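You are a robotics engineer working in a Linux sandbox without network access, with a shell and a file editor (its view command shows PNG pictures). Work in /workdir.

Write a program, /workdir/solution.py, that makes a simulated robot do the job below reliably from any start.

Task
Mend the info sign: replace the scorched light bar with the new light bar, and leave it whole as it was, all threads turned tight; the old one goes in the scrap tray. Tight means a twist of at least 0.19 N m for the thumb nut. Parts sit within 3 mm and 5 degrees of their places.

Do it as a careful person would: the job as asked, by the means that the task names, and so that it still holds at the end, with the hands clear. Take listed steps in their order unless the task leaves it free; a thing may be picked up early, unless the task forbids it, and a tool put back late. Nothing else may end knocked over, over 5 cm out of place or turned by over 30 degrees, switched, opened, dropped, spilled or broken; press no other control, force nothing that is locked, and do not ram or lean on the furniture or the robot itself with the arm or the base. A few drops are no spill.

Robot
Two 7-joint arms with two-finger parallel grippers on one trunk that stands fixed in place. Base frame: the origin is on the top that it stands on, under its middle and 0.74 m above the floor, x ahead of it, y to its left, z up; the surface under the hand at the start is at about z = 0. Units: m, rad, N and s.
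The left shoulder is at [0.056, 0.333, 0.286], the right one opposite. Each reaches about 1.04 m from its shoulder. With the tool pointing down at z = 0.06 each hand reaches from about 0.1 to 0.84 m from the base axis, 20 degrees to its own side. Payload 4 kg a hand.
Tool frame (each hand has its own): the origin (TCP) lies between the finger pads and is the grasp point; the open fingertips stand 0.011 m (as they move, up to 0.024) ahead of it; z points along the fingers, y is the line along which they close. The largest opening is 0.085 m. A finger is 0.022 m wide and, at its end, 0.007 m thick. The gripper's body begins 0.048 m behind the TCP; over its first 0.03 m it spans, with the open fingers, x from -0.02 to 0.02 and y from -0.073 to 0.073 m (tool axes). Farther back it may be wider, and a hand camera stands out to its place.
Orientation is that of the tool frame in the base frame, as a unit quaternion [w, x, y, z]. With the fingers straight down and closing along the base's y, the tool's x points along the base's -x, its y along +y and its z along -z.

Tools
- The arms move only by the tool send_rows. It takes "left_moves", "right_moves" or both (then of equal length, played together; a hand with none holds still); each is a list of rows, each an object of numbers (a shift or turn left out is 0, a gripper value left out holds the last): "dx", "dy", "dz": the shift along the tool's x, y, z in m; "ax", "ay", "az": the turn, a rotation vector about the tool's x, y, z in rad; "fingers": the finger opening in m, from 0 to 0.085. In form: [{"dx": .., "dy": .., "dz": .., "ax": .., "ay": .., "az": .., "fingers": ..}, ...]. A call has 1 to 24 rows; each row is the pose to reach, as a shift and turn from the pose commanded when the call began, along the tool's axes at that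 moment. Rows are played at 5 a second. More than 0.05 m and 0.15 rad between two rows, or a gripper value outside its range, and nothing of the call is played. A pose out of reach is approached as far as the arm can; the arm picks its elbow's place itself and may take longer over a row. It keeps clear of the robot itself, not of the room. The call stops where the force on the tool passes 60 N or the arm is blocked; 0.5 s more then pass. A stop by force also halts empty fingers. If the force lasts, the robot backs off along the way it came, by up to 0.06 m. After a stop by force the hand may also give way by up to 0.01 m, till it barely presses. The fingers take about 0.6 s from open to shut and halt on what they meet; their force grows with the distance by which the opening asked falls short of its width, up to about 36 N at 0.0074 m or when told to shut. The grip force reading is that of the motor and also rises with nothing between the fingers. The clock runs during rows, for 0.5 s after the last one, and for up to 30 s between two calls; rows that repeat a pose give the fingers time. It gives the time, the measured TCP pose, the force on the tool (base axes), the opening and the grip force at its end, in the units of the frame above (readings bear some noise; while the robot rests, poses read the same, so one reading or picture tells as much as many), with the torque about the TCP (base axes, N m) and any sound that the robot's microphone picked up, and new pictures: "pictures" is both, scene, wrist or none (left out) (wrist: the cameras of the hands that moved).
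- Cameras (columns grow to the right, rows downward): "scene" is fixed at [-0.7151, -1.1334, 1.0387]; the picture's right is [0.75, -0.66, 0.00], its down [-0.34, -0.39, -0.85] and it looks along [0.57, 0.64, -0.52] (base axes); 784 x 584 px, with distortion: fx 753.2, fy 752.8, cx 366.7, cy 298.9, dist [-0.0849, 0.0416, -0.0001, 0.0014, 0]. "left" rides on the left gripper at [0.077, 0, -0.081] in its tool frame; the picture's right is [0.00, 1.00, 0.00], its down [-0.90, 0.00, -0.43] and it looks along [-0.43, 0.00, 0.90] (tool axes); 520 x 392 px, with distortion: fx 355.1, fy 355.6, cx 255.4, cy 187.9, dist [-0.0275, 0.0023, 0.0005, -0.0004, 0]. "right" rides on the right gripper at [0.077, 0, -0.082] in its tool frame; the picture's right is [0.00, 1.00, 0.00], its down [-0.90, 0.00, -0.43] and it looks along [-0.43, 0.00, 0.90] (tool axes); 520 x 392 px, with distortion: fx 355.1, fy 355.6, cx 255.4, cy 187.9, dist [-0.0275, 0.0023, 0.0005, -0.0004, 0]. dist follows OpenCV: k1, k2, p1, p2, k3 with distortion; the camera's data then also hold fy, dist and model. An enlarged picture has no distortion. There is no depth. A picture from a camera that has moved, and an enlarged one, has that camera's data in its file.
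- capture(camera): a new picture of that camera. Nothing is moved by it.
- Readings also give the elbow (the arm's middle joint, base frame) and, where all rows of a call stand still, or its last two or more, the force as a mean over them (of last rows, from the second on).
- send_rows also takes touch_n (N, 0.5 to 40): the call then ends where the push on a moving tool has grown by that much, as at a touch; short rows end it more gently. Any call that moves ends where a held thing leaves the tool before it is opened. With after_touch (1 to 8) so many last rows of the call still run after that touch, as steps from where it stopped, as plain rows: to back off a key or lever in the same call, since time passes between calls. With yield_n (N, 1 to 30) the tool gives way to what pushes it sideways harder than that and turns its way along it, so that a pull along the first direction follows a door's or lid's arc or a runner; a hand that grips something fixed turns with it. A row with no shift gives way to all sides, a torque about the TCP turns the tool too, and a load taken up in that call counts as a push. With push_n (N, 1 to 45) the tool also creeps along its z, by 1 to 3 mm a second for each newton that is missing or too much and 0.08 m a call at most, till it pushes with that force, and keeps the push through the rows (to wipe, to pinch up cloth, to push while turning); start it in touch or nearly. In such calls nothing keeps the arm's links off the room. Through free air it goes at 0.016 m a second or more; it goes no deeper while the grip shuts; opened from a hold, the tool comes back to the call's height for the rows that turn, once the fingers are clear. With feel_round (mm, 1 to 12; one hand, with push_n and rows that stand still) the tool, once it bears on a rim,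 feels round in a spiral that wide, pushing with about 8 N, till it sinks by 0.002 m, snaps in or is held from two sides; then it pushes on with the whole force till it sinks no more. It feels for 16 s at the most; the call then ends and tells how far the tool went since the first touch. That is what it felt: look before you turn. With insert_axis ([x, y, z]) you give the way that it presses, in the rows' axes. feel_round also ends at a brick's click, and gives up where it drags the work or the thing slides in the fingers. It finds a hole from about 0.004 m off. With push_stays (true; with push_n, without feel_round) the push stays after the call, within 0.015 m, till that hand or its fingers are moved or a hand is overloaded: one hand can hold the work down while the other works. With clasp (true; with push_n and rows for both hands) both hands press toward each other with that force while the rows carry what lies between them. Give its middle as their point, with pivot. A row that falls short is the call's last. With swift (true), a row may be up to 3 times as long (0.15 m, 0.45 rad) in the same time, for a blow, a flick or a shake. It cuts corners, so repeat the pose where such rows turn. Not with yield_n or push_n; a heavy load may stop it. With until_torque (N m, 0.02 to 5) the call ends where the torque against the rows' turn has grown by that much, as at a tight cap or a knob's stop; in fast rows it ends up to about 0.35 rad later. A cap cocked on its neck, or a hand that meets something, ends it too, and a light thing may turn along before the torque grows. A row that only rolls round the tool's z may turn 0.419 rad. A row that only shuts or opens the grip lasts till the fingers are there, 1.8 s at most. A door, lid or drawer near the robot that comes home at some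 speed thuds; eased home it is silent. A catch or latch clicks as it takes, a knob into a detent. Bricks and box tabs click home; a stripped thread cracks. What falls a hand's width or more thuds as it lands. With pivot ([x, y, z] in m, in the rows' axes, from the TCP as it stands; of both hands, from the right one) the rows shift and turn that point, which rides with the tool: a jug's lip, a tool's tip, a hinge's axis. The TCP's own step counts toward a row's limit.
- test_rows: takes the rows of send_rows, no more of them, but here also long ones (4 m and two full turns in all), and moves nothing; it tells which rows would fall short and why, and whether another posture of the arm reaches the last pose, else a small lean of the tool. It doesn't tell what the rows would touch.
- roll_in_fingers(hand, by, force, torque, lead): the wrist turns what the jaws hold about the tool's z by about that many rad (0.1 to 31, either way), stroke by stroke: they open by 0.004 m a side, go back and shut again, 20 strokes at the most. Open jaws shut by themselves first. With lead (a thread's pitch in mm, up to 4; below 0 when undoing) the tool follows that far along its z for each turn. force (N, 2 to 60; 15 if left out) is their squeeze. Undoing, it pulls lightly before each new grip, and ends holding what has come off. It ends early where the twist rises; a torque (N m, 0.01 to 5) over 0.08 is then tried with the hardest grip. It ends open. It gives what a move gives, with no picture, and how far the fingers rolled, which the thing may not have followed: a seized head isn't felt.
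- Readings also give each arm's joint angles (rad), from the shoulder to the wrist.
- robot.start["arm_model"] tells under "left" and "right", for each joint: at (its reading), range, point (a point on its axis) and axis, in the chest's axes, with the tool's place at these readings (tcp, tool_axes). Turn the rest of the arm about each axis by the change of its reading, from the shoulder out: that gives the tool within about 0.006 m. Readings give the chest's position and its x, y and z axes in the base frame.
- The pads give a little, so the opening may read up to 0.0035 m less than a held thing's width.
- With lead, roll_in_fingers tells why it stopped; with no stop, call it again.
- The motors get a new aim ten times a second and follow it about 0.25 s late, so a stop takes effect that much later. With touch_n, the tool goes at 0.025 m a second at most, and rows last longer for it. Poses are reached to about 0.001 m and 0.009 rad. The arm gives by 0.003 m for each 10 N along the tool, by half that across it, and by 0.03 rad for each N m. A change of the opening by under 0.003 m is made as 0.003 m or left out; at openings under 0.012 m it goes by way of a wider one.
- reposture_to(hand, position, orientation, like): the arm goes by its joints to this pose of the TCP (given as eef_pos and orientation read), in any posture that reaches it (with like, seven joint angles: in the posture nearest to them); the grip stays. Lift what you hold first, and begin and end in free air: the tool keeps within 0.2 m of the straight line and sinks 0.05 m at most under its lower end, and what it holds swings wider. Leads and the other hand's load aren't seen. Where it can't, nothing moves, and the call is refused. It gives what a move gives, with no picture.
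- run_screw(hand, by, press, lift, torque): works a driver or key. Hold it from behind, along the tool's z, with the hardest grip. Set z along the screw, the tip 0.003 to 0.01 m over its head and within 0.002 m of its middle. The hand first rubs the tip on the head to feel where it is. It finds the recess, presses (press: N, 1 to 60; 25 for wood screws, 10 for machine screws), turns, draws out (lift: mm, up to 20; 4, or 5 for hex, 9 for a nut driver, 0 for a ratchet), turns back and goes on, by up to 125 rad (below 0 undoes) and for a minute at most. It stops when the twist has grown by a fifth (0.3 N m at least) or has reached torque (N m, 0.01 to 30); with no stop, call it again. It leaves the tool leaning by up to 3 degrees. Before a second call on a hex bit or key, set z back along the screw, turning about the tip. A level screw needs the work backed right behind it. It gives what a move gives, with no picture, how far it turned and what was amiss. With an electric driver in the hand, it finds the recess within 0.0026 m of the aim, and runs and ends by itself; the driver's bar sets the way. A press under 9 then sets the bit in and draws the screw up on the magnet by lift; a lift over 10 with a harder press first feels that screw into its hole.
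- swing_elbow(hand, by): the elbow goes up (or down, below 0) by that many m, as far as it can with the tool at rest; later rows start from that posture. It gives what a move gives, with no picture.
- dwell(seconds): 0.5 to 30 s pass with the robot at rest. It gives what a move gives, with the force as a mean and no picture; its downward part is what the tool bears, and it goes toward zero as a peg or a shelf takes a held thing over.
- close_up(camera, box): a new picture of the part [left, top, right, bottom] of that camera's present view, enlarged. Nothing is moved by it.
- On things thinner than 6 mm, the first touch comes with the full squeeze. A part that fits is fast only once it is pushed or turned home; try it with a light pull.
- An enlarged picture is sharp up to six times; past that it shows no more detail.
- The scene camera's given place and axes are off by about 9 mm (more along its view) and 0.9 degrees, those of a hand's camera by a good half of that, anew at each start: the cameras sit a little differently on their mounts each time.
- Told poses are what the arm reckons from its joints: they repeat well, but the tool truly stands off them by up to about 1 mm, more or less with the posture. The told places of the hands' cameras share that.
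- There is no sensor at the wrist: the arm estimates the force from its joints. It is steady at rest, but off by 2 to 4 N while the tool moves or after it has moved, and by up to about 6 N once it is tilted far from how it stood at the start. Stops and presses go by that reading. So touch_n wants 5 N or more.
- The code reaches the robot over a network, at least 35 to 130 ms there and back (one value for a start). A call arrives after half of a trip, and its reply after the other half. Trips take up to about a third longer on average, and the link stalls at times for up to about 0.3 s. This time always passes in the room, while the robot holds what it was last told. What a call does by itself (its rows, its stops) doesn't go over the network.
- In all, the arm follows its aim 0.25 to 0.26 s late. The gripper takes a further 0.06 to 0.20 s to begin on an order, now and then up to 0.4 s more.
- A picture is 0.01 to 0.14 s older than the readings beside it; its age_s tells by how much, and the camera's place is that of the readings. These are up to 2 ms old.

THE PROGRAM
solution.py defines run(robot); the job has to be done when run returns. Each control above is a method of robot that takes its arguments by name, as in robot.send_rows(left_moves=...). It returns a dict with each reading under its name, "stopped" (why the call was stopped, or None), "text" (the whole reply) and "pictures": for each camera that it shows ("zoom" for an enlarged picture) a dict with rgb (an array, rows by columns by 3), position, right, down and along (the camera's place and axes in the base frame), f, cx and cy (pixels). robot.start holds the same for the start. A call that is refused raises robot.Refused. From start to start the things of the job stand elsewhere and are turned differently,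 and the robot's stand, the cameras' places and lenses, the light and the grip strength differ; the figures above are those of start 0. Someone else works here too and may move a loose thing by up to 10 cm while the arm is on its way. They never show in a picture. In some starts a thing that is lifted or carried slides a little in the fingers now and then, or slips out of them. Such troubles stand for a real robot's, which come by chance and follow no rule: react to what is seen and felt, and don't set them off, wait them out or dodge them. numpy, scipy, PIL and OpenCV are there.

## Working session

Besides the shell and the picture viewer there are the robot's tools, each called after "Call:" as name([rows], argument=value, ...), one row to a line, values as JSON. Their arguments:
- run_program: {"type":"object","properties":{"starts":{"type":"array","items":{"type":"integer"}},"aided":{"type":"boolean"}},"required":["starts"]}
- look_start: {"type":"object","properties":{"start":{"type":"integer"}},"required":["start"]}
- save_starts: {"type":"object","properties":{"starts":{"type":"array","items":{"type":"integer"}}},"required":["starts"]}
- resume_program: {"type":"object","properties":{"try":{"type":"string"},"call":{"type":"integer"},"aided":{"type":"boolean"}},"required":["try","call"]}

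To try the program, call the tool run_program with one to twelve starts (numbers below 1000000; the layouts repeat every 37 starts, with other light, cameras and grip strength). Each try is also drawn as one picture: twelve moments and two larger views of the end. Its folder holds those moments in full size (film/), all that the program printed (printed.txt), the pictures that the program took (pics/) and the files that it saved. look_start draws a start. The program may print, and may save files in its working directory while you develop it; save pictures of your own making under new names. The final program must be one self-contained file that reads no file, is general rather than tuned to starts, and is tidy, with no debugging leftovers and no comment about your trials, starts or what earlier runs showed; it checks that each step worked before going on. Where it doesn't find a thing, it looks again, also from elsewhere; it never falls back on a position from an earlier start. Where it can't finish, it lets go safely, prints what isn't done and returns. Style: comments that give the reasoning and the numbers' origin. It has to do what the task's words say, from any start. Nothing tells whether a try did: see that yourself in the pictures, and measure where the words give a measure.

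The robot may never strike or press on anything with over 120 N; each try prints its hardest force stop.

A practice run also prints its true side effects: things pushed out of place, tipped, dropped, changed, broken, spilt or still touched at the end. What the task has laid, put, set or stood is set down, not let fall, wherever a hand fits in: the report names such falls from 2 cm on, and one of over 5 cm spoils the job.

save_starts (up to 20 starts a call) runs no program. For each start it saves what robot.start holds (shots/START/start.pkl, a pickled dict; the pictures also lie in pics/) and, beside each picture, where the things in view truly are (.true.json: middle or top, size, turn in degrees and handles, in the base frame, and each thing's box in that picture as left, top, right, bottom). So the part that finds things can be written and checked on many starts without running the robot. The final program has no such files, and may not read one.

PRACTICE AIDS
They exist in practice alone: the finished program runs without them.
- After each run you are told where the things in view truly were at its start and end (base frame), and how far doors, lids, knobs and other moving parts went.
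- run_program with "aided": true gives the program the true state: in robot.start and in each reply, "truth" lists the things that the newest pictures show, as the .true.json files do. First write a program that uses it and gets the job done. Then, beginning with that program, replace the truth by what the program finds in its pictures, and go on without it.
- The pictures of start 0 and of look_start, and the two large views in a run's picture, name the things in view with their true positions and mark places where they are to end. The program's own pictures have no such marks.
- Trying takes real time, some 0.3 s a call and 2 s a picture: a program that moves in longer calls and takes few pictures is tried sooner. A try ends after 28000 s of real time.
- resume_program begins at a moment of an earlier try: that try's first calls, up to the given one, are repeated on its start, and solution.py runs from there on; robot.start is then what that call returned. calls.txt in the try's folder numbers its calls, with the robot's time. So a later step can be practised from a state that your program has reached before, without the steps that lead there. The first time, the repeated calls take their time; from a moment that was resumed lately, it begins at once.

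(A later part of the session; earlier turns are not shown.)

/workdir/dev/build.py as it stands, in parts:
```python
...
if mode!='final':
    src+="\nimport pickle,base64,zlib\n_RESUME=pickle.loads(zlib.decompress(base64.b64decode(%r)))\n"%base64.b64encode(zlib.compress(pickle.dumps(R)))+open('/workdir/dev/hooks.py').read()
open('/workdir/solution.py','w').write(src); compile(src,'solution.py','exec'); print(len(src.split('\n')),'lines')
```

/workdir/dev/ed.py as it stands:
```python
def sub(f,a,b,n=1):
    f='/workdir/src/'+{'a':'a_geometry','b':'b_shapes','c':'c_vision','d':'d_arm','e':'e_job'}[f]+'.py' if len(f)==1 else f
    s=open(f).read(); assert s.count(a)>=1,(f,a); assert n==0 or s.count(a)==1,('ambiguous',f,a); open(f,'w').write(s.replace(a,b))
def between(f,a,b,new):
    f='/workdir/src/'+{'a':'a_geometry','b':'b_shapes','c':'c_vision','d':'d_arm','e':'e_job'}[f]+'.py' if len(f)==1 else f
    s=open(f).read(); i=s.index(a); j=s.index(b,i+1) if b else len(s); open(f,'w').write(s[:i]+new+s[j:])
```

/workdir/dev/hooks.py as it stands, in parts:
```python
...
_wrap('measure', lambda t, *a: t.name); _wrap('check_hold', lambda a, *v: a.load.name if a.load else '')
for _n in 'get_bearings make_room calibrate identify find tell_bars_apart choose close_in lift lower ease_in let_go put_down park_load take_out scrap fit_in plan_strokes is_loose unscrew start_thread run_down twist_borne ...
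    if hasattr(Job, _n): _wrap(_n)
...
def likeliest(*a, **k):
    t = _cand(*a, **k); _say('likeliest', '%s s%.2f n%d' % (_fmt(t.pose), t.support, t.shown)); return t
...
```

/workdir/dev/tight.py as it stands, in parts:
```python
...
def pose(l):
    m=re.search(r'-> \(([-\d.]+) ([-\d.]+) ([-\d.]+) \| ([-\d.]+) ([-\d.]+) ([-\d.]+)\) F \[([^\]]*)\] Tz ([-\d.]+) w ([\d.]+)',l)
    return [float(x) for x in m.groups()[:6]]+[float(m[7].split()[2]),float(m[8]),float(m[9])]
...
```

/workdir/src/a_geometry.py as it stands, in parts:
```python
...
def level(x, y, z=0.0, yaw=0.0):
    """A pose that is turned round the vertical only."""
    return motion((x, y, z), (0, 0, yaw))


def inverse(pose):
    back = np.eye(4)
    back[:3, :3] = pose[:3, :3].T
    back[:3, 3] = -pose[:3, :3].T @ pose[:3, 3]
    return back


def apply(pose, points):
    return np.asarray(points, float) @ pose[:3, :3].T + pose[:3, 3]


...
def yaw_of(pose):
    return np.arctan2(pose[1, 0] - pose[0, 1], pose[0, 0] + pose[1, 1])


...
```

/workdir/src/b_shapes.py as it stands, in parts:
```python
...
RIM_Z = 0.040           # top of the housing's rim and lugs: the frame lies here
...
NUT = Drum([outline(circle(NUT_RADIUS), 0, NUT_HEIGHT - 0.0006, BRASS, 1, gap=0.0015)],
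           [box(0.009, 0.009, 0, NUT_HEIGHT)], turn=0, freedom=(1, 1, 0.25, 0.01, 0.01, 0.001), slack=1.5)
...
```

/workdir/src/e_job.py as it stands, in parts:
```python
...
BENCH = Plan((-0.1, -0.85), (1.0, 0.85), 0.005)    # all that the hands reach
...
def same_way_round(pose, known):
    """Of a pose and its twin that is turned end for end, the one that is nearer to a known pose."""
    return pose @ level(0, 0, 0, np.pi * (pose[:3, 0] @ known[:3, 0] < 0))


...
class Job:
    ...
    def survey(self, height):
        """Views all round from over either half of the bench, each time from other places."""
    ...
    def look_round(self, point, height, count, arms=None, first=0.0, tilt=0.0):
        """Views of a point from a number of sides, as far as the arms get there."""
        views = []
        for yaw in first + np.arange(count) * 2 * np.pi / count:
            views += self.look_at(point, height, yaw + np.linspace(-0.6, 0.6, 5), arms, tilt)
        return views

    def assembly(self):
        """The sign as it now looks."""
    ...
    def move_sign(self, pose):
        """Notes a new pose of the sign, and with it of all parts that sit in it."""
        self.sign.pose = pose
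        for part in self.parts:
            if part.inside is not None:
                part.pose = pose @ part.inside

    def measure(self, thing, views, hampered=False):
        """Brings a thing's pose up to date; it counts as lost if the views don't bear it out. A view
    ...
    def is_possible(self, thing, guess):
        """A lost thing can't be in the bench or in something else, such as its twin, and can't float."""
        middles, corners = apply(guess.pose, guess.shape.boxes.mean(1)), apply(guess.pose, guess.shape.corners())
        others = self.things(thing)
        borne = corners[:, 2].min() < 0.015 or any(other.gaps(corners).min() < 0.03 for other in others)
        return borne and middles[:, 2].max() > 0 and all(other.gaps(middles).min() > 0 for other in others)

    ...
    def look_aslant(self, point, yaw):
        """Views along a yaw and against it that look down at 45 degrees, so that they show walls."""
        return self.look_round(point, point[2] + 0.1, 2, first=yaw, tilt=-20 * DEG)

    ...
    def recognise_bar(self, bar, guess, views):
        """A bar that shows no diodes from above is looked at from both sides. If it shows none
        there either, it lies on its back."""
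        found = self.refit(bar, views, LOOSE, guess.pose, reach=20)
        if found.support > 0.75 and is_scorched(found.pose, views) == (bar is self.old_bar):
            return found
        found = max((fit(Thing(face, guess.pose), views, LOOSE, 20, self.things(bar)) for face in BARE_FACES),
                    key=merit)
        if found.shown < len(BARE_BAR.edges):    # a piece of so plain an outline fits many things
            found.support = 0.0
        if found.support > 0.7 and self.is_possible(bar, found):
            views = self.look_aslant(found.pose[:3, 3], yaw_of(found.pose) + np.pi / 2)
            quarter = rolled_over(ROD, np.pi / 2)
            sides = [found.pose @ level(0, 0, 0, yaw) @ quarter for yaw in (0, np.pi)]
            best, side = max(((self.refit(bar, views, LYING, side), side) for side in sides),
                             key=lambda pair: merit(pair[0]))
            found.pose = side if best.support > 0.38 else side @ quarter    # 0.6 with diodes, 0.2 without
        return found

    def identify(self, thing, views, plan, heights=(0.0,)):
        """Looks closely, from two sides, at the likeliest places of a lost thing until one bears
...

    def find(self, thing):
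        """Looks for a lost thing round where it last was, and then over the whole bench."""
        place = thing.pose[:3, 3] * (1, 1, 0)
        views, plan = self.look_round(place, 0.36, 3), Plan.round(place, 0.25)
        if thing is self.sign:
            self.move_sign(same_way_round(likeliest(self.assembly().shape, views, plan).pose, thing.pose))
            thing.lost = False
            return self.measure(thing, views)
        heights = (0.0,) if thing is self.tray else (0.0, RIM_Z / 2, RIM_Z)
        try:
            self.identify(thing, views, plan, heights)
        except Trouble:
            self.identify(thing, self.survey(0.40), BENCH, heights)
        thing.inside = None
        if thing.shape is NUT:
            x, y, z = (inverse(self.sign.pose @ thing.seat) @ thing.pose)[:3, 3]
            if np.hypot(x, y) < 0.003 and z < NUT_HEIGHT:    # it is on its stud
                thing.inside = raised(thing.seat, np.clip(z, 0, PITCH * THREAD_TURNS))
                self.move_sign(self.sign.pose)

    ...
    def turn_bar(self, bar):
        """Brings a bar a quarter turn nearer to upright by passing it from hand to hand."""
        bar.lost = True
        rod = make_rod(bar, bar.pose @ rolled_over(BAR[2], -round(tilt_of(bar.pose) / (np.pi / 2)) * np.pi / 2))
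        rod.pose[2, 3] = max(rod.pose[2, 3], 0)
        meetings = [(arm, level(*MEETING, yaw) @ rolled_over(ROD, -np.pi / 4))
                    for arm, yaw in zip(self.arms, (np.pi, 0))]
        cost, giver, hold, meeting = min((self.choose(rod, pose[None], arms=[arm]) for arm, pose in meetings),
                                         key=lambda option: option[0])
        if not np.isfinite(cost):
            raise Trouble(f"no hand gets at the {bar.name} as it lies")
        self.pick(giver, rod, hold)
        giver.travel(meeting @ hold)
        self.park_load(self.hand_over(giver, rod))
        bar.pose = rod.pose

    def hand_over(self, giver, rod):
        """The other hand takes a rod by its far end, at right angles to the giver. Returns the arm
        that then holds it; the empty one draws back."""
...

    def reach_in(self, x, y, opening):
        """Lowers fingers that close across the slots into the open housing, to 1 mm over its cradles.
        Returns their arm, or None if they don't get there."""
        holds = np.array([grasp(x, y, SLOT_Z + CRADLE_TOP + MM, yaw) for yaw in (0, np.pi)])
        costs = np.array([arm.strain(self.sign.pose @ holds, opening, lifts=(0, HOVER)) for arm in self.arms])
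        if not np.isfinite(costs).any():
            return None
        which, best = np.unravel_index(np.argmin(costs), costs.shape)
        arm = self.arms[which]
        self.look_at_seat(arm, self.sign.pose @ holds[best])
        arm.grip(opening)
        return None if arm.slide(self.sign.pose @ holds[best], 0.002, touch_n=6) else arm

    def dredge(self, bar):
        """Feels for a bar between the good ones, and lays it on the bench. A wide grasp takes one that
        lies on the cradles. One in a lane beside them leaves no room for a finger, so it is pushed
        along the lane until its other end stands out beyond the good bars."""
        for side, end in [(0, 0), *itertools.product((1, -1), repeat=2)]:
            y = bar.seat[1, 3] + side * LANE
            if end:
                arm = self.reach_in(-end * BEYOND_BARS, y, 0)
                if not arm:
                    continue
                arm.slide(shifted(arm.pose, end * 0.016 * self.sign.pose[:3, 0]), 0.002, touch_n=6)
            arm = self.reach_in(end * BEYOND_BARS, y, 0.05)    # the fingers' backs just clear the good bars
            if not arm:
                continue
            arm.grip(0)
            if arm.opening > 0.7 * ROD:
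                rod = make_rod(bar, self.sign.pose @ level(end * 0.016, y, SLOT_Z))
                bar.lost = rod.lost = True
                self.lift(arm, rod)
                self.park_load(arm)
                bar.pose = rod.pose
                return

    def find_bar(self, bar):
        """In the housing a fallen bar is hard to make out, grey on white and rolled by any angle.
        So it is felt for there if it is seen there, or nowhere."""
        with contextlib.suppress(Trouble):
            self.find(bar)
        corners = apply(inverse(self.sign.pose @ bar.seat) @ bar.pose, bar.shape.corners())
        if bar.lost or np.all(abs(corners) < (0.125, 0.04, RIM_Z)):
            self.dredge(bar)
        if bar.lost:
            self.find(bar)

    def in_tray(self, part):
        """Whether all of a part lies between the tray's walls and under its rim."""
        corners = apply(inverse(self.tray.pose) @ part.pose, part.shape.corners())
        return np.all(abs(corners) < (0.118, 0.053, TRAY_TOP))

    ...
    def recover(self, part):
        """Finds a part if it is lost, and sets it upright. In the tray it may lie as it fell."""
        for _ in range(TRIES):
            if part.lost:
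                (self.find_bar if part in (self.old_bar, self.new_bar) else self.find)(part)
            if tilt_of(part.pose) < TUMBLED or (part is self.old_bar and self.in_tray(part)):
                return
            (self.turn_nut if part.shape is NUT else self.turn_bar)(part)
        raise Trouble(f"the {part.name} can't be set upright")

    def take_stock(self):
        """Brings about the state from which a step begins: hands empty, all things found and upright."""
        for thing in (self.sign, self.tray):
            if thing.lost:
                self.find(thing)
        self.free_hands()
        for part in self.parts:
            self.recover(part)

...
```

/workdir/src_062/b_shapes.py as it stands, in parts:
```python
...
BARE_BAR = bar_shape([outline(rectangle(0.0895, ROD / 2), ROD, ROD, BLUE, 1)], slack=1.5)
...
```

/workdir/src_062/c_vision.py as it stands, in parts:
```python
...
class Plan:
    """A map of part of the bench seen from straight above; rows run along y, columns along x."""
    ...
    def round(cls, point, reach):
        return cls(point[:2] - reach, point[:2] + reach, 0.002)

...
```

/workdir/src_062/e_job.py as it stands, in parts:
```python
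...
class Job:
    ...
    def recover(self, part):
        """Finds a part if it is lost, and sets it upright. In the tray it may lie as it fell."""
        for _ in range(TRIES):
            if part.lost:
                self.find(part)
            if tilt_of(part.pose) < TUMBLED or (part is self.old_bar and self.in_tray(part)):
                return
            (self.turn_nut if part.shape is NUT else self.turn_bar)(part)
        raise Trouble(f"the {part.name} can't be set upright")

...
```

Call:
resume_program(try="064_start239", call=224, aided=true)

```text
start 239: the program ran to its end; ended at 1266 s after 316 calls; force stops 0; side effects: none; picture: runs/066_start239/film.png
truly, at the start (base frame, m): sign housing middle [0.281, -0.065, 0.027], turned -37.0 degrees; new light bar middle [0.233, -0.369, 0.008], turned 138.0 degrees; sign face middle [0.281, -0.065, 0.047], turned -37.0 degrees; sign frame middle [0.281, -0.065, 0.047], turned -37.0 degrees; thumb nut middle [0.165, 0.022, 0.053], turned -37.0 degrees; thumb nut middle [0.397, -0.151, 0.053], turned -37.0 degrees; scrap top [0.426, -0.378, 0.004], turned -85.0 degrees; repair leaflet middle [0.632, -0.078, 0.133], turned -93.0 degrees; scrap tray middle [0.426, -0.378, 0.014], turned -85.0 degrees
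truly, at the end (base frame, m): sign housing middle [0.281, -0.066, 0.027], turned -37.0 degrees; light bar middle [0.253, -0.103, 0.013], turned -37.0 degrees; new light bar middle [0.233, -0.369, 0.008], turned 138.0 degrees; light bar middle [0.308, -0.029, 0.013], turned -37.0 degrees; sign face middle [0.38, 0.289, 0.024], turned 60.0 degrees; sign frame middle [0.38, 0.29, 0.007], turned 60.0 degrees; thumb nut middle [0.18, 0.152, 0.008], turned -4.0 degrees; thumb nut middle [0.28, -0.27, 0.008], turned 2.0 degrees; scorched light bar middle [0.426, -0.378, 0.012], turned -86.0 degrees; scrap top [0.426, -0.378, 0.004], turned -85.0 degrees; scrap tray middle [0.426, -0.378, 0.014], turned -85.0 degrees; repair leaflet middle [0.632, -0.078, 0.133], turned -93.0 degrees
t 547.3 call 224
Setback: the scorched bar isn't where it was.
The sign is mended.
```

Call:
resume_program(try="064_start242", call=237, aided=true)

```text
start 242: the program ran to its end; ended at 843 s after 116 calls; force stops 0; side effects: none; picture: runs/067_start242/film.png
truly, at the start (base frame, m): sign housing middle [0.363, 0.185, 0.027], turned -146.0 degrees; new light bar middle [0.083, -0.111, 0.008], turned -93.0 degrees; sign face middle [0.363, 0.185, 0.047], turned -146.0 degrees; sign frame middle [0.363, 0.185, 0.047], turned -146.0 degrees; thumb nut middle [0.483, 0.266, 0.053], turned -146.0 degrees; thumb nut middle [0.243, 0.105, 0.053], turned -146.0 degrees; scrap top [0.339, -0.246, 0.004], turned 98.0 degrees; repair leaflet middle [0.661, 0.078, 0.133], turned -90.0 degrees; scrap tray middle [0.339, -0.246, 0.014], turned 98.0 degrees
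truly, at the end (base frame, m): sign housing middle [0.363, 0.185, 0.027], turned -146.0 degrees; light bar middle [0.337, 0.223, 0.013], turned -146.0 degrees; new light bar middle [0.083, -0.111, 0.008], turned -93.0 degrees; light bar middle [0.388, 0.147, 0.013], turned -146.0 degrees; sign face middle [0.421, 0.528, 0.024], turned -180.0 degrees; sign frame middle [0.421, 0.528, 0.007], turned 0.0 degrees; thumb nut middle [0.421, -0.012, 0.008], turned -137.0 degrees; thumb nut middle [0.241, -0.03, 0.008], turned -91.0 degrees; scorched light bar middle [0.34, -0.246, 0.012], turned 98.0 degrees; scrap top [0.339, -0.246, 0.004], turned 98.0 degrees; scrap tray middle [0.339, -0.246, 0.014], turned 98.0 degrees
t 588.3 call 237
The sign is mended.
```

```bash
cd /workdir && ls runs | tail -4 && for r in 065_start232 066_start239 067_start242; do echo "=== $r"; grep -v '^ *[0-9]* *[0-9.]*     [LR] ' runs/$r/log.txt | cut -c1-190 | grep -E 'dredge|reach_in|TROUBLE|recognise|turn_bar|find_bar|scrap|park' | head -50; done
```

```text
064_start243
065_start232
066_start239
067_start242
=== 065_start232
 216    0.0 == find_bar scorched bar
 226  554.5 recognise_bar (285.3 -103.4 10.5 | -0.01 0.29 128.87) tilt 0 z-axis [-0.  0.  1.] s0.66 n196 TRUE [ 288. -102.] z6 y-52.0 t23
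 230  566.1 recognise_bar (279.5 -122.6 0.9 | 0.03 -5.42 127.16) tilt 5 z-axis [ 0.06 -0.08  1.  ] s0.55 n196 TRUE [ 288. -102.] z6 y-52.0 t23
 240  591.1 recognise_bar (374.4 -76.0 1.2 | -0.02 -0.64 128.59) tilt 1 z-axis [ 0.01 -0.01  1.  ] s0.62 n137 TRUE [ 288. -102.] z6 y-52.0 t23
 250  617.1 recognise_bar (255.1 -94.2 20.0 | -0.32 -16.14 131.20) tilt 16 z-axis [ 0.18 -0.22  0.96] s0.51 n196 TRUE [ 288. -102.] z6 y-52.0 t23
 250  617.1 TROUBLE the scorched bar wasn't found
 277  690.6 recognise_bar (281.4 -110.0 15.1 | -0.07 -0.24 128.79) tilt 0 z-axis [ 0. -0.  1.] s0.59 n194 TRUE [ 288. -102.] z6 y-52.0 t23
 281  700.5 recognise_bar (507.8 -287.9 98.2 | -0.31 9.11 82.90) tilt 9 z-axis [0.01 0.16 0.99] s0.00 n97 TRUE [ 288. -102.] z6 y-52.0 t23
 286  718.4 recognise_bar (153.9 -608.0 -1.7 | 0.24 0.08 109.91) tilt 0 z-axis [0. 0. 1.] s0.00 n86 TRUE [ 288. -102.] z6 y-52.0 t23
 298  744.9 recognise_bar (358.1 -77.0 62.5 | 0.25 -0.41 -51.29) tilt 180 z-axis [ 0.01 -0.   -1.  ] s0.84 n194 TRUE [ 288. -102.] z6 y-52.0 t23
 298  744.9 == turn_bar scorched bar
 305  753.4 TROUBLE the fingers didn't close on the scorched bar
 308  756.6 == find_bar scorched bar
 321  799.3 recognise_bar (285.4 -103.2 10.2 | -0.01 0.32 128.88) tilt 0 z-axis [-0.  0.  1.] s0.69 n196 TRUE [ 288. -102.] z6 y-52.0 t23
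 325  811.7 recognise_bar (357.6 -74.9 52.6 | -0.21 0.15 128.82) tilt 0 z-axis [-0. -0.  1.] s0.63 n194 TRUE [ 288. -102.] z6 y-52.0 t23
 329  822.6 recognise_bar (211.9 -12.2 21.7 | -0.17 -0.15 38.68) tilt 0 z-axis [-0.  0.  1.] s0.63 n190 TRUE [ 288. -102.] z6 y-52.0 t23
 339  848.7 recognise_bar (325.5 -73.2 3.6 | 0.00 0.37 128.78) tilt 0 z-axis [-0.    0.01  1.  ] s0.00 n64 TRUE [ 288. -102.] z6 y-52.0 t23
 339  848.7 TROUBLE the scorched bar wasn't found
 364  922.1 recognise_bar (156.9 -615.8 -1.2 | 0.26 -0.02 109.86) tilt 0 z-axis [0. 0. 1.] s0.89 n127 TRUE [ 288. -102.] z6 y-52.0 t23
 372  941.6 recognise_bar (284.9 -104.7 8.9 | -0.04 0.41 128.52) tilt 0 z-axis [-0.    0.01  1.  ] s0.60 n196 TRUE [ 288. -102.] z6 y-52.0 t23
 383  967.7 recognise_bar (328.1 -22.7 16.1 | -0.15 4.64 126.37) tilt 5 z-axis [-0.05  0.06  1.  ] s0.39 n180 TRUE [ 288. -102.] z6 y-52.0 t23
 383  967.7 TROUBLE the scorched bar wasn't found
 383  967.7 == dredge scorched bar
 383  967.7 == reach_in   
 389  978.7    reach_in = left
 391  981.6 == park_load left
 417 1043.0 recognise_bar (479.8 31.1 -0.5 | -0.01 0.19 90.09) tilt 0 z-axis [-0.  0.  1.] s0.95 n276 TRUE [480.  31.] z0 y-90.0 t0
 417 1043.0 == scrap
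 421 1051.8 measure scrap tray (385.5 -525.4 -0.0 | 0.00 0.00 -71.42) d [-1.06 -0.23 -0.    0.    0.    0.26] s0.94 n124 fits 1 TRUE [ 386. -525.] z0 y108.0 t0
 429 1062.1 == put_down right  scrap tray
 429 1062.1 == lower right  scrap tray
 434 1070.2 measure scrap tray (386.0 -525.4 0.0 | -0.00 -0.00 -71.35) d [ 0.22  0.45  0.   -0.   -0.    0.07] s0.98 n56 fits 1 TRUE [ 386. -525.] z0 y108.0 t0
 436 1073.5 measure scrap tray (386.1 -525.4 0.0 | -0.00 0.00 -71.46) d [ 0.    0.04  0.   -0.    0.   -0.12] s0.69 n39 fits 1 TRUE [ 386. -525.] z0 y108.0 t0
 444 1080.7 measure scrap tray (386.1 -526.2 0.0 | 0.00 0.00 -71.80) d [ 0.77 -0.12  0.    0.    0.   -0.46] s1.00 n105 fits 1 TRUE [ 386. -525.] z0 y108.0 t0
=== 066_start239
 224    0.0 == find_bar scorched bar
 244  603.1 recognise_bar (273.2 -96.4 -7.7 | 0.04 -1.72 143.71) tilt 2 z-axis [ 0.02 -0.02  1.  ] s0.66 n151 TRUE [273. -92.] z4 y-37.0 t138
 255  629.3 recognise_bar (314.8 3.2 21.1 | -0.72 12.79 137.87) tilt 13 z-axis [-0.17  0.14  0.97] s0.48 n148 TRUE [273. -92.] z4 y-37.0 t138
 262  647.9 recognise_bar (259.9 -157.7 9.4 | 0.02 -0.08 143.27) tilt 0 z-axis [ 0. -0.  1.] s0.49 n180 TRUE [273. -92.] z4 y-37.0 t138
 266  659.2 recognise_bar (228.0 -135.7 6.5 | 0.01 -0.15 143.25) tilt 0 z-axis [ 0. -0.  1.] s0.50 n185 TRUE [273. -92.] z4 y-37.0 t138
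 266  659.2 TROUBLE the scorched bar wasn't found
 287  721.7 recognise_bar (515.4 -197.5 48.9 | -2.26 -24.59 96.74) tilt 26 z-axis [ 0.01 -0.43  0.9 ] s0.59 n98 
 289  723.8 recognise_bar (533.3 -77.6 19.6 | -14.31 -47.94 112.36) tilt 61 z-axis [ 0.09 -0.87  0.49] s0.67 n98 
 291  725.6 recognise_bar (534.7 -248.3 -8.0 | -4.76 -28.39 99.94) tilt 30 z-axis [ 0.   -0.5   0.86] s0.44 n98 
 291  725.6 TROUBLE the scorched bar wasn't found
 291  725.6 == dredge scorched bar
 291  725.6 == reach_in   
 300  746.3 == reach_in   
 309  765.9    reach_in = left
 310  768.0 == reach_in   
 319  787.2    reach_in = left
 320  788.3 == reach_in   
 328  799.1    reach_in = left
 329  801.2 == reach_in   
 338  820.4    reach_in = left
 339  821.5 == reach_in   
 347  831.9    reach_in = left
 348  834.3 == reach_in   
 357  853.6    reach_in = left
 359  856.0 == park_load left
 393  943.4 recognise_bar (133.1 -195.0 16.1 | 0.07 0.05 151.36) tilt 180 z-axis [ 0. -0. -1.] s1.00 n196 TRUE [ 133. -194.] z0 y-29.0 t180
 393  943.4 == turn_bar scorched bar
 414  989.5 == park_load right
 425 1005.9 == find_bar scorched bar
 449 1065.1 recognise_bar (295.9 102.6 7.1 | -57.29 0.33 -29.67) tilt 90 z-axis [0.5  0.87 0.  ] s1.00 n194 TRUE [300. 111.] z0 y-30.0 t90
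 449 1065.1 == turn_bar scorched bar
 471 1117.4 == park_load left
 482 1134.3 == find_bar scorched bar
 493 1168.9 recognise_bar (579.1 388.6 -0.5 | 0.08 0.08 90.08) tilt 0 z-axis [0. 0. 1.] s0.98 n276 TRUE [579. 390.] z0 y-90.0 t0
 493 1168.9 == scrap
 497 1176.5 measure scrap tray (425.2 -379.8 -0.0 | 0.00 0.00 -85.38) d [-0.08 -0.16 -0.    0.    0.   -0.14] s1.00 n124 fits 1 TRUE [ 426. -378.] z0 y-85.0 t0
 502 1184.7 TROUBLE the scorched bar isn't where it was
 502 1184.7 == find_bar scorched bar
 514 1228.6 recognise_bar (580.3 336.2 -0.5 | 0.04 0.12 90.21) tilt 0 z-axis [0. 0. 1.] s0.98 n276 TRUE [581. 338.] z0 y-90.0 t0
 514 1228.6 == scrap
 517 1235.3 measure scrap tray (426.0 -380.1 -0.0 | -0.00 -0.00 -85.20) d [ 0.3   0.77 -0.   -0.   -0.    0.19] s1.00 n124 fits 1 TRUE [ 426. -378.] z0 y-85.0 t0
 526 1248.2 == put_down left  scrap tray
 526 1248.2 == lower left  scrap tray
 530 1256.4 measure scrap tray (425.8 -378.9 0.0 | 0.00 0.00 -85.28) d [-1.2  -0.07  0.    0.    0.   -0.08] s1.00 n75 fits 1 TRUE [ 426. -378.] z0 y-85.0 t0
 532 1259.9 measure scrap tray (425.3 -378.5 0.0 | -0.00 0.00 -85.15) d [-0.45 -0.49  0.   -0.    0.    0.13] s0.98 n49 fits 1 TRUE [ 426. -378.] z0 y-85.0 t0
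 540 1266.3 measure scrap tray (425.7 -378.7 0.0 | 0.00 0.00 -85.22) d [ 0.33  0.43  0.    0.    0.   -0.07] s1.00 n106 fits 1 TRUE [ 426. -378.] z0 y-85.0 t0
=== 067_start242
 237    0.0 == find_bar scorched bar
 259  648.6 recognise_bar (384.2 173.4 5.6 | -0.00 0.44 34.85) tilt 0 z-axis [0.01 0.   1.  ] s0.98 n276 TRUE [385. 173.] z5 y-145.0 t0
 259  648.6 == dredge scorched bar
 259  648.6 == reach_in   
 268  670.4 == reach_in   
 278  690.6 == reach_in   
 289  712.6    reach_in = right
 290  714.9 == reach_in   
 301  736.9    reach_in = left
 303  739.4 == park_load left
 323  798.7 recognise_bar (355.5 389.8 0.2 | 0.22 0.25 0.28) tilt 0 z-axis [ 0. -0.  1.] s0.99 n276 TRUE [356. 389.] z0 y-180.0 t0
 323  798.7 == scrap
 328  808.3 measure scrap tray (339.2 -245.4 0.0 | -0.00 -0.00 -81.65) d [-0.34 -0.07  0.   -0.   -0.    0.22] s1.00 n124 fits 1 TRUE [ 339. -246.] z0 y98.0 t0
 339  825.7 == put_down left  scrap tray
 339  825.7 == lower left  scrap tray
 343  832.1 measure scrap tray (338.2 -245.5 0.0 | 0.00 -0.00 -81.75) d [-0.   -1.02  0.    0.   -0.   -0.1 ] s0.53 n49 fits 1 TRUE [ 339. -246.] z0 y98.0 t0
 345  835.7 measure scrap tray (337.8 -245.6 -0.0 | -0.00 0.00 -81.70) d [-0.   -1.46 -0.   -0.    0.   -0.05] s1.00 n26 fits 1 TRUE [ 339. -246.] z0 y98.0 t0
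 353  842.9 measure scrap tray (339.3 -243.2 0.0 | 0.00 0.00 -81.77) d [-2.13  0.42  0.    0.    0.   -0.12] s0.69 n100 fits 1 TRUE [ 339. -246.] z0 y98.0 t0
```

```bash
cd /workdir && grep -H recognise_bar runs/06[3-7]*/log.txt | grep -E 'tilt (8[0-9]|9[0-9]|1[0-9][0-9]) z' | sed -e 's/runs\///; s/\/log.txt://; s/z-axis \[[^]]*\]//' | cut -c1-170
```

```text
063_start221 438 1164.2 recognise_bar (231.2 -228.4 34.3 | 1.48 -19.56 176.62) tilt 160  s0.81 n52 
063_start225 242  618.4 recognise_bar (443.5 -321.0 11.8 | -57.30 -0.02 -112.30) tilt 90  s1.00 n194 TRUE [ 437. -317.] z4 y-112.0 t90
063_start226 259  607.4 recognise_bar (468.5 -646.0 15.5 | 0.31 -0.02 -122.54) tilt 180  s1.00 n196 TRUE [ 469. -647.] z0 y57.0 t180
063_start226 305  700.3 recognise_bar (432.6 246.5 7.1 | -57.29 -0.17 -60.27) tilt 90  s1.00 n194 TRUE [440. 250.] z0 y-60.0 t90
063_start229 237  594.6 recognise_bar (365.6 -215.5 12.6 | -57.29 -0.35 157.77) tilt 90  s1.00 n194 TRUE [ 363. -224.] z4 y158.0 t90
063_start229 280  692.9 recognise_bar (457.0 306.7 7.5 | -57.30 -0.06 2.84) tilt 90  s1.00 n196 TRUE [476. 290.] z85 y-180.0 t9
063_start229 324  785.7 recognise_bar (372.5 -434.6 7.7 | -57.30 0.13 120.25) tilt 90  s1.00 n194 TRUE [ 380. -431.] z0 y-60.0 t90
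064_start234 238  586.0 recognise_bar (334.8 -116.8 19.2 | -57.30 0.07 138.00) tilt 90  s0.75 n196 TRUE [ 336. -115.] z4 y-42.0 t139
064_start234 292  715.4 recognise_bar (334.3 -118.8 7.9 | -57.18 3.57 141.59) tilt 90  s0.92 n194 TRUE [ 337. -116.] z4 y-42.0 t137
064_start235 271  649.1 recognise_bar (302.7 154.3 24.6 | -0.19 3.25 45.59) tilt 177  s0.98 n196 TRUE [302. 154.] z5 y-135.0 t175
064_start235 319  751.9 recognise_bar (395.1 -5.2 7.1 | -57.30 -0.28 30.01) tilt 90  s1.00 n194 TRUE [399. -11.] z0 y-150.0 t90
064_start235 448 1052.5 recognise_bar (365.8 129.6 41.4 | -0.04 -0.50 -126.29) tilt 179  s0.76 n194 TRUE [324. 176.] z5 y-133.0 t24
064_start236 247  600.9 recognise_bar (433.2 -109.7 2.0 | -57.29 1.09 91.19) tilt 90  s0.73 n194 TRUE [ 423. -109.] z4 y-90.0 t141
064_start236 271  651.1 recognise_bar (411.9 -109.7 13.4 | -57.29 -0.95 -91.47) tilt 90  s1.00 n194 TRUE [ 420. -109.] z5 y-91.0 t90
064_start237 364  917.8 recognise_bar (190.2 -27.5 66.1 | 0.05 0.37 59.10) tilt 180  s0.81 n194 TRUE [261. -44.] z4 y-138.0 t39
064_start239 318  801.9 recognise_bar (273.0 -91.2 19.9 | 0.10 0.32 143.06) tilt 180  s0.85 n196 TRUE [273. -92.] z4 y-37.0 t138
064_start240 246  586.8 recognise_bar (237.2 -72.4 13.3 | -57.29 0.58 -103.24) tilt 90  s0.99 n196 TRUE [230. -70.] z5 y-104.0 t179
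064_start240 271  655.7 recognise_bar (236.7 -72.8 13.3 | -57.29 0.71 -103.01) tilt 90  s0.89 n196 TRUE [230. -70.] z5 y-104.0 t179
064_start241 306  755.5 recognise_bar (342.8 5.3 19.1 | -57.29 -0.41 -110.64) tilt 90  s0.97 n194 TRUE [337.   9.] z13 y-110.0 t90
064_start241 406  984.8 recognise_bar (323.8 17.7 11.6 | -57.29 -0.24 -107.32) tilt 90  s0.90 n194 TRUE [317.  21.] z5 y73.0 t90
064_start241 427 1040.6 recognise_bar (323.6 17.7 11.9 | -57.30 -0.23 -107.32) tilt 90  s0.88 n194 TRUE [317.  21.] z5 y73.0 t90
065_start232 298  744.9 recognise_bar (358.1 -77.0 62.5 | 0.25 -0.41 -51.29) tilt 180  s0.84 n194 TRUE [ 288. -102.] z6 y-52.0 t23
066_start239 393  943.4 recognise_bar (133.1 -195.0 16.1 | 0.07 0.05 151.36) tilt 180  s1.00 n196 TRUE [ 133. -194.] z0 y-29.0 t180
066_start239 449 1065.1 recognise_bar (295.9 102.6 7.1 | -57.29 0.33 -29.67) tilt 90  s1.00 n194 TRUE [300. 111.] z0 y-30.0 t90
```

```bash
cd /workdir && cat > /tmp/e3.py <<'EOF'
import sys; sys.path.insert(0,'/workdir/dev')
from ed import *
between('e','''        if found.shown < len(BARE_BAR.edges):''','''            views = self.look_aslant(found.pose[:3, 3], yaw_of(found.pose) + np.pi / 2)''','''        # So plain an outline has to fit well all round: the housing's wall gets up to 0.85 from it.
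        if found.support < 0.87 or found.shown < len(BARE_BAR.edges):
            found.support = 0.0
        elif self.is_possible(bar, found):
''')
between('e','''    def find(self, thing):''','''        thing.inside = None
        if thing.shape is NUT:''','''    def find_sign(self):
        """Looks for the sign round where it last was."""
        sign, place = self.sign, self.sign.pose[:3, 3] * (1, 1, 0)
        views = self.look_round(place, 0.36, 3)
        found = likeliest(self.assembly().shape, views, Plan.round(place, 0.25))
        self.move_sign(same_way_round(found.pose, sign.pose))
        sign.lost = False
        self.measure(sign, views)

    def find(self, thing):
        """Looks for a lost thing round where it last was, and then over the whole bench. A bar that
        has fallen into the housing is hard to make out, grey on white and rolled by any angle. So it
        is felt for there if it is seen there, or nowhere near."""
        heights = (0.0,) if thing is self.tray else (0.0, RIM_Z / 2, RIM_Z)

        def look_nearby():
            place = thing.pose[:3, 3] * (1, 1, 0)
            with contextlib.suppress(Trouble):
                self.identify(thing, self.look_round(place, 0.36, 3), Plan.round(place, 0.25), heights)

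        look_nearby()
        if thing in (self.old_bar, self.new_bar) and (thing.lost or self.is_near_slot(thing)) and self.dredge(thing):
            look_nearby()
        if thing.lost:
            self.identify(thing, self.survey(0.40), BENCH, heights)
''')
between('e','''    def find_bar(self, bar):''','''    def in_tray(self, part):''','')
sub('e','''(self.find_bar if part in (self.old_bar, self.new_bar) else self.find)(part)''','self.find(part)')
sub('e','''        for thing in (self.sign, self.tray):
            if thing.lost:
                self.find(thing)
''','''        if self.sign.lost:
            self.find_sign()
        if self.tray.lost:
            self.find(self.tray)
''')
sub('e','''    def reach_in(self, x, y, opening):''','''    def is_near_slot(self, bar):
        """Whether all of a bar lies in the housing and between the good bars."""
        corners = apply(inverse(self.sign.pose @ bar.seat) @ bar.pose, bar.shape.corners())
        return np.all(abs(corners) < (0.125, 0.04, RIM_Z))

    def reach_in(self, x, y, opening):''')
sub('e','''        """Feels for a bar between the good ones, and lays it on the bench. A wide grasp takes one that
        lies on the cradles. One in a lane beside them leaves no room for a finger, so it is pushed
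        along the lane until its other end stands out beyond the good bars."""''','''        """Feels for a bar between the good ones and lays it on the bench; returns whether it was there.
        A wide grasp takes one that lies on the cradles. One in a lane beside them leaves no room for
        a finger, so it is pushed along until its other end stands out beyond the good bars."""
        push = 0.016    # more would run it onto the contact strips''')
sub('e','end * 0.016 * self.sign','end * push * self.sign')
sub('e','level(end * 0.016, y','level(end * push, y')
sub('e','''                bar.pose = rod.pose
                return
''','''                bar.pose = rod.pose
                return True
        return False
''')
sub('/workdir/dev/hooks.py','dredge find_bar','dredge find_sign')
EOF
python /tmp/e3.py && python dev/build.py drops 064 | tail -1; awk 'length>118' src/*.py
```

```text
2119 lines
```

Call:
resume_program(try="064_start233", call=276, aided=true)

```text
start 233: the program ran to its end; ended at 953 s after 141 calls; force stops 0; side effects: none; picture: runs/068_start233/film.png
truly, at the start (base frame, m): sign housing middle [0.473, -0.125, 0.027], turned 71.0 degrees; new light bar middle [0.746, -0.097, 0.008], turned 103.0 degrees; sign face middle [0.473, -0.125, 0.047], turned 71.0 degrees; sign frame middle [0.473, -0.125, 0.047], turned 71.0 degrees; thumb nut middle [0.425, -0.262, 0.053], turned 71.0 degrees; thumb nut middle [0.522, 0.011, 0.053], turned 71.0 degrees; scrap top [0.763, 0.089, 0.004], turned -168.0 degrees; repair leaflet middle [0.699, 0.322, 0.133], turned -2.0 degrees; scrap tray middle [0.763, 0.089, 0.014], turned -168.0 degrees
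truly, at the end (base frame, m): sign housing middle [0.473, -0.124, 0.027], turned 70.0 degrees; light bar middle [0.516, -0.14, 0.013], turned 70.0 degrees; new light bar middle [0.746, -0.097, 0.008], turned 103.0 degrees; light bar middle [0.43, -0.109, 0.013], turned 70.0 degrees; sign face middle [0.28, 0.089, 0.024], turned 60.0 degrees; sign frame middle [0.281, 0.09, 0.007], turned 60.0 degrees; thumb nut middle [0.62, -0.291, 0.008], turned 129.0 degrees; thumb nut middle [0.52, 0.129, 0.008], turned 135.0 degrees; scorched light bar middle [0.764, 0.09, 0.012], turned 12.0 degrees; scrap top [0.763, 0.089, 0.004], turned -168.0 degrees; scrap tray middle [0.763, 0.089, 0.014], turned -168.0 degrees; repair leaflet middle [0.699, 0.322, 0.133], turned -2.0 degrees
t 673.4 call 276
The sign is mended.
```

Call:
resume_program(try="064_start234", call=221, aided=true)

```text
start 234: the program ran to its end; ended at 1003 s after 179 calls; force stops 0; side effects: none; picture: runs/069_start234/film.png
truly, at the start (base frame, m): sign housing middle [0.334, -0.128, 0.027], turned -34.0 degrees; new light bar middle [0.176, -0.511, 0.008], turned -108.0 degrees; sign face middle [0.334, -0.128, 0.047], turned -34.0 degrees; sign frame middle [0.334, -0.128, 0.047], turned -34.0 degrees; thumb nut middle [0.213, -0.047, 0.053], turned -34.0 degrees; thumb nut middle [0.454, -0.208, 0.053], turned -34.0 degrees; scrap top [0.435, -0.475, 0.004], turned 94.0 degrees; repair leaflet middle [0.696, -0.123, 0.133], turned -85.0 degrees; scrap tray middle [0.435, -0.475, 0.014], turned 94.0 degrees
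truly, at the end (base frame, m): sign housing middle [0.327, -0.136, 0.027], turned -29.0 degrees; light bar middle [0.305, -0.176, 0.013], turned -29.0 degrees; new light bar middle [0.176, -0.511, 0.008], turned -108.0 degrees; light bar middle [0.35, -0.095, 0.013], turned -29.0 degrees; sign face middle [0.38, 0.249, 0.024], turned 60.0 degrees; sign frame middle [0.38, 0.249, 0.007], turned 60.0 degrees; thumb nut middle [0.221, 0.069, 0.008], turned 85.0 degrees; thumb nut middle [0.44, 0.029, 0.008], turned 133.0 degrees; scorched light bar middle [0.196, -0.25, 0.009], turned -32.0 degrees; scrap top [0.435, -0.475, 0.004], turned 94.0 degrees
t 537.0 call 221
Setback: no hand gets at the scorched bar as it lies.
Setback: no hand gets at the scorched bar as it lies.
Setback: no hand gets at the scorched bar as it lies.
Setback: no hand gets at the scorched bar as it lies.
Setback: no hand gets at the scorched bar as it lies.
Setback: no hand gets at the scorched bar as it lies.
Not done: put the scorched bar in the tray; fit the new bar; check a good bar; check a good bar; fit the face; fit the frame; screw a thumb nut tight; screw a thumb nut tight; clear the hands.
```

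Call:
resume_program(try="064_start235", call=409, aided=true)

```text
start 235: the program ran to its end; ended at 1229 s after 116 calls; force stops 0; side effects: none; picture: runs/070_start235/film.png
truly, at the start (base frame, m): sign housing middle [0.296, 0.168, 0.027], turned -126.0 degrees; new light bar middle [0.197, -0.233, 0.008], turned 104.0 degrees; sign face middle [0.296, 0.168, 0.047], turned -126.0 degrees; sign frame middle [0.296, 0.168, 0.047], turned -126.0 degrees; thumb nut middle [0.382, 0.285, 0.053], turned -126.0 degrees; thumb nut middle [0.211, 0.051, 0.053], turned -126.0 degrees; scrap top [0.354, -0.24, 0.004], turned -122.0 degrees; repair leaflet middle [0.68, -0.029, 0.133], turned -76.0 degrees; scrap tray middle [0.354, -0.24, 0.014], turned -122.0 degrees
truly, at the end (base frame, m): sign housing middle [0.288, 0.174, 0.027], turned -122.0 degrees; light bar middle [0.249, 0.199, 0.013], turned -122.0 degrees; new light bar middle [0.197, -0.233, 0.008], turned 104.0 degrees; light bar middle [0.327, 0.149, 0.013], turned -122.0 degrees; sign face middle [0.521, -0.509, 0.024], turned 180.0 degrees; sign frame middle [0.521, -0.509, 0.007], turned 180.0 degrees; thumb nut middle [0.479, 0.35, 0.008], turned -93.0 degrees; thumb nut middle [0.28, -0.069, 0.008], turned -83.0 degrees; scorched light bar middle [0.354, -0.24, 0.012], turned -122.0 degrees; scrap top [0.354, -0.24, 0.004], turned -122.0 degrees; scrap tray middle [0.354, -0.24, 0.014], turned -122.0 degrees; repair leaflet middle [0.68, -0.029, 0.133], turned -76.0 degrees
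t 955.0 call 409
The sign is mended.
```

Call:
resume_program(try="064_start236", call=358, aided=true)

```text
start 236: the program ran to its end; ended at 1026 s after 89 calls; force stops 0; side effects: none; picture: runs/071_start236/film.png
truly, at the start (base frame, m): sign housing middle [0.432, -0.092, 0.027], turned -82.0 degrees; new light bar middle [0.219, -0.164, 0.008], turned -49.0 degrees; sign face middle [0.432, -0.092, 0.047], turned -82.0 degrees; sign frame middle [0.432, -0.092, 0.047], turned -82.0 degrees; thumb nut middle [0.412, 0.051, 0.053], turned -82.0 degrees; thumb nut middle [0.452, -0.236, 0.053], turned -82.0 degrees; scrap top [0.274, -0.45, 0.004], turned 100.0 degrees; scrap tray middle [0.274, -0.45, 0.014], turned 100.0 degrees; repair leaflet middle [0.696, -0.012, 0.133], turned -97.0 degrees
truly, at the end (base frame, m): sign housing middle [0.432, -0.092, 0.027], turned -82.0 degrees; light bar middle [0.387, -0.099, 0.013], turned -82.0 degrees; new light bar middle [0.219, -0.164, 0.008], turned -49.0 degrees; light bar middle [0.478, -0.086, 0.013], turned -82.0 degrees; sign face middle [0.4, 0.31, 0.024], turned -90.0 degrees; sign frame middle [0.4, 0.311, 0.007], turned -90.0 degrees; thumb nut middle [0.28, 0.09, 0.008], turned -43.0 degrees; thumb nut middle [0.42, -0.35, 0.008], turned -49.0 degrees; scorched light bar middle [0.275, -0.45, 0.012], turned -79.0 degrees; scrap top [0.274, -0.45, 0.004], turned 100.0 degrees; scrap tray middle [0.274, -0.45, 0.014], turned 100.0 degrees
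t 832.9 call 358
The sign is mended.
```

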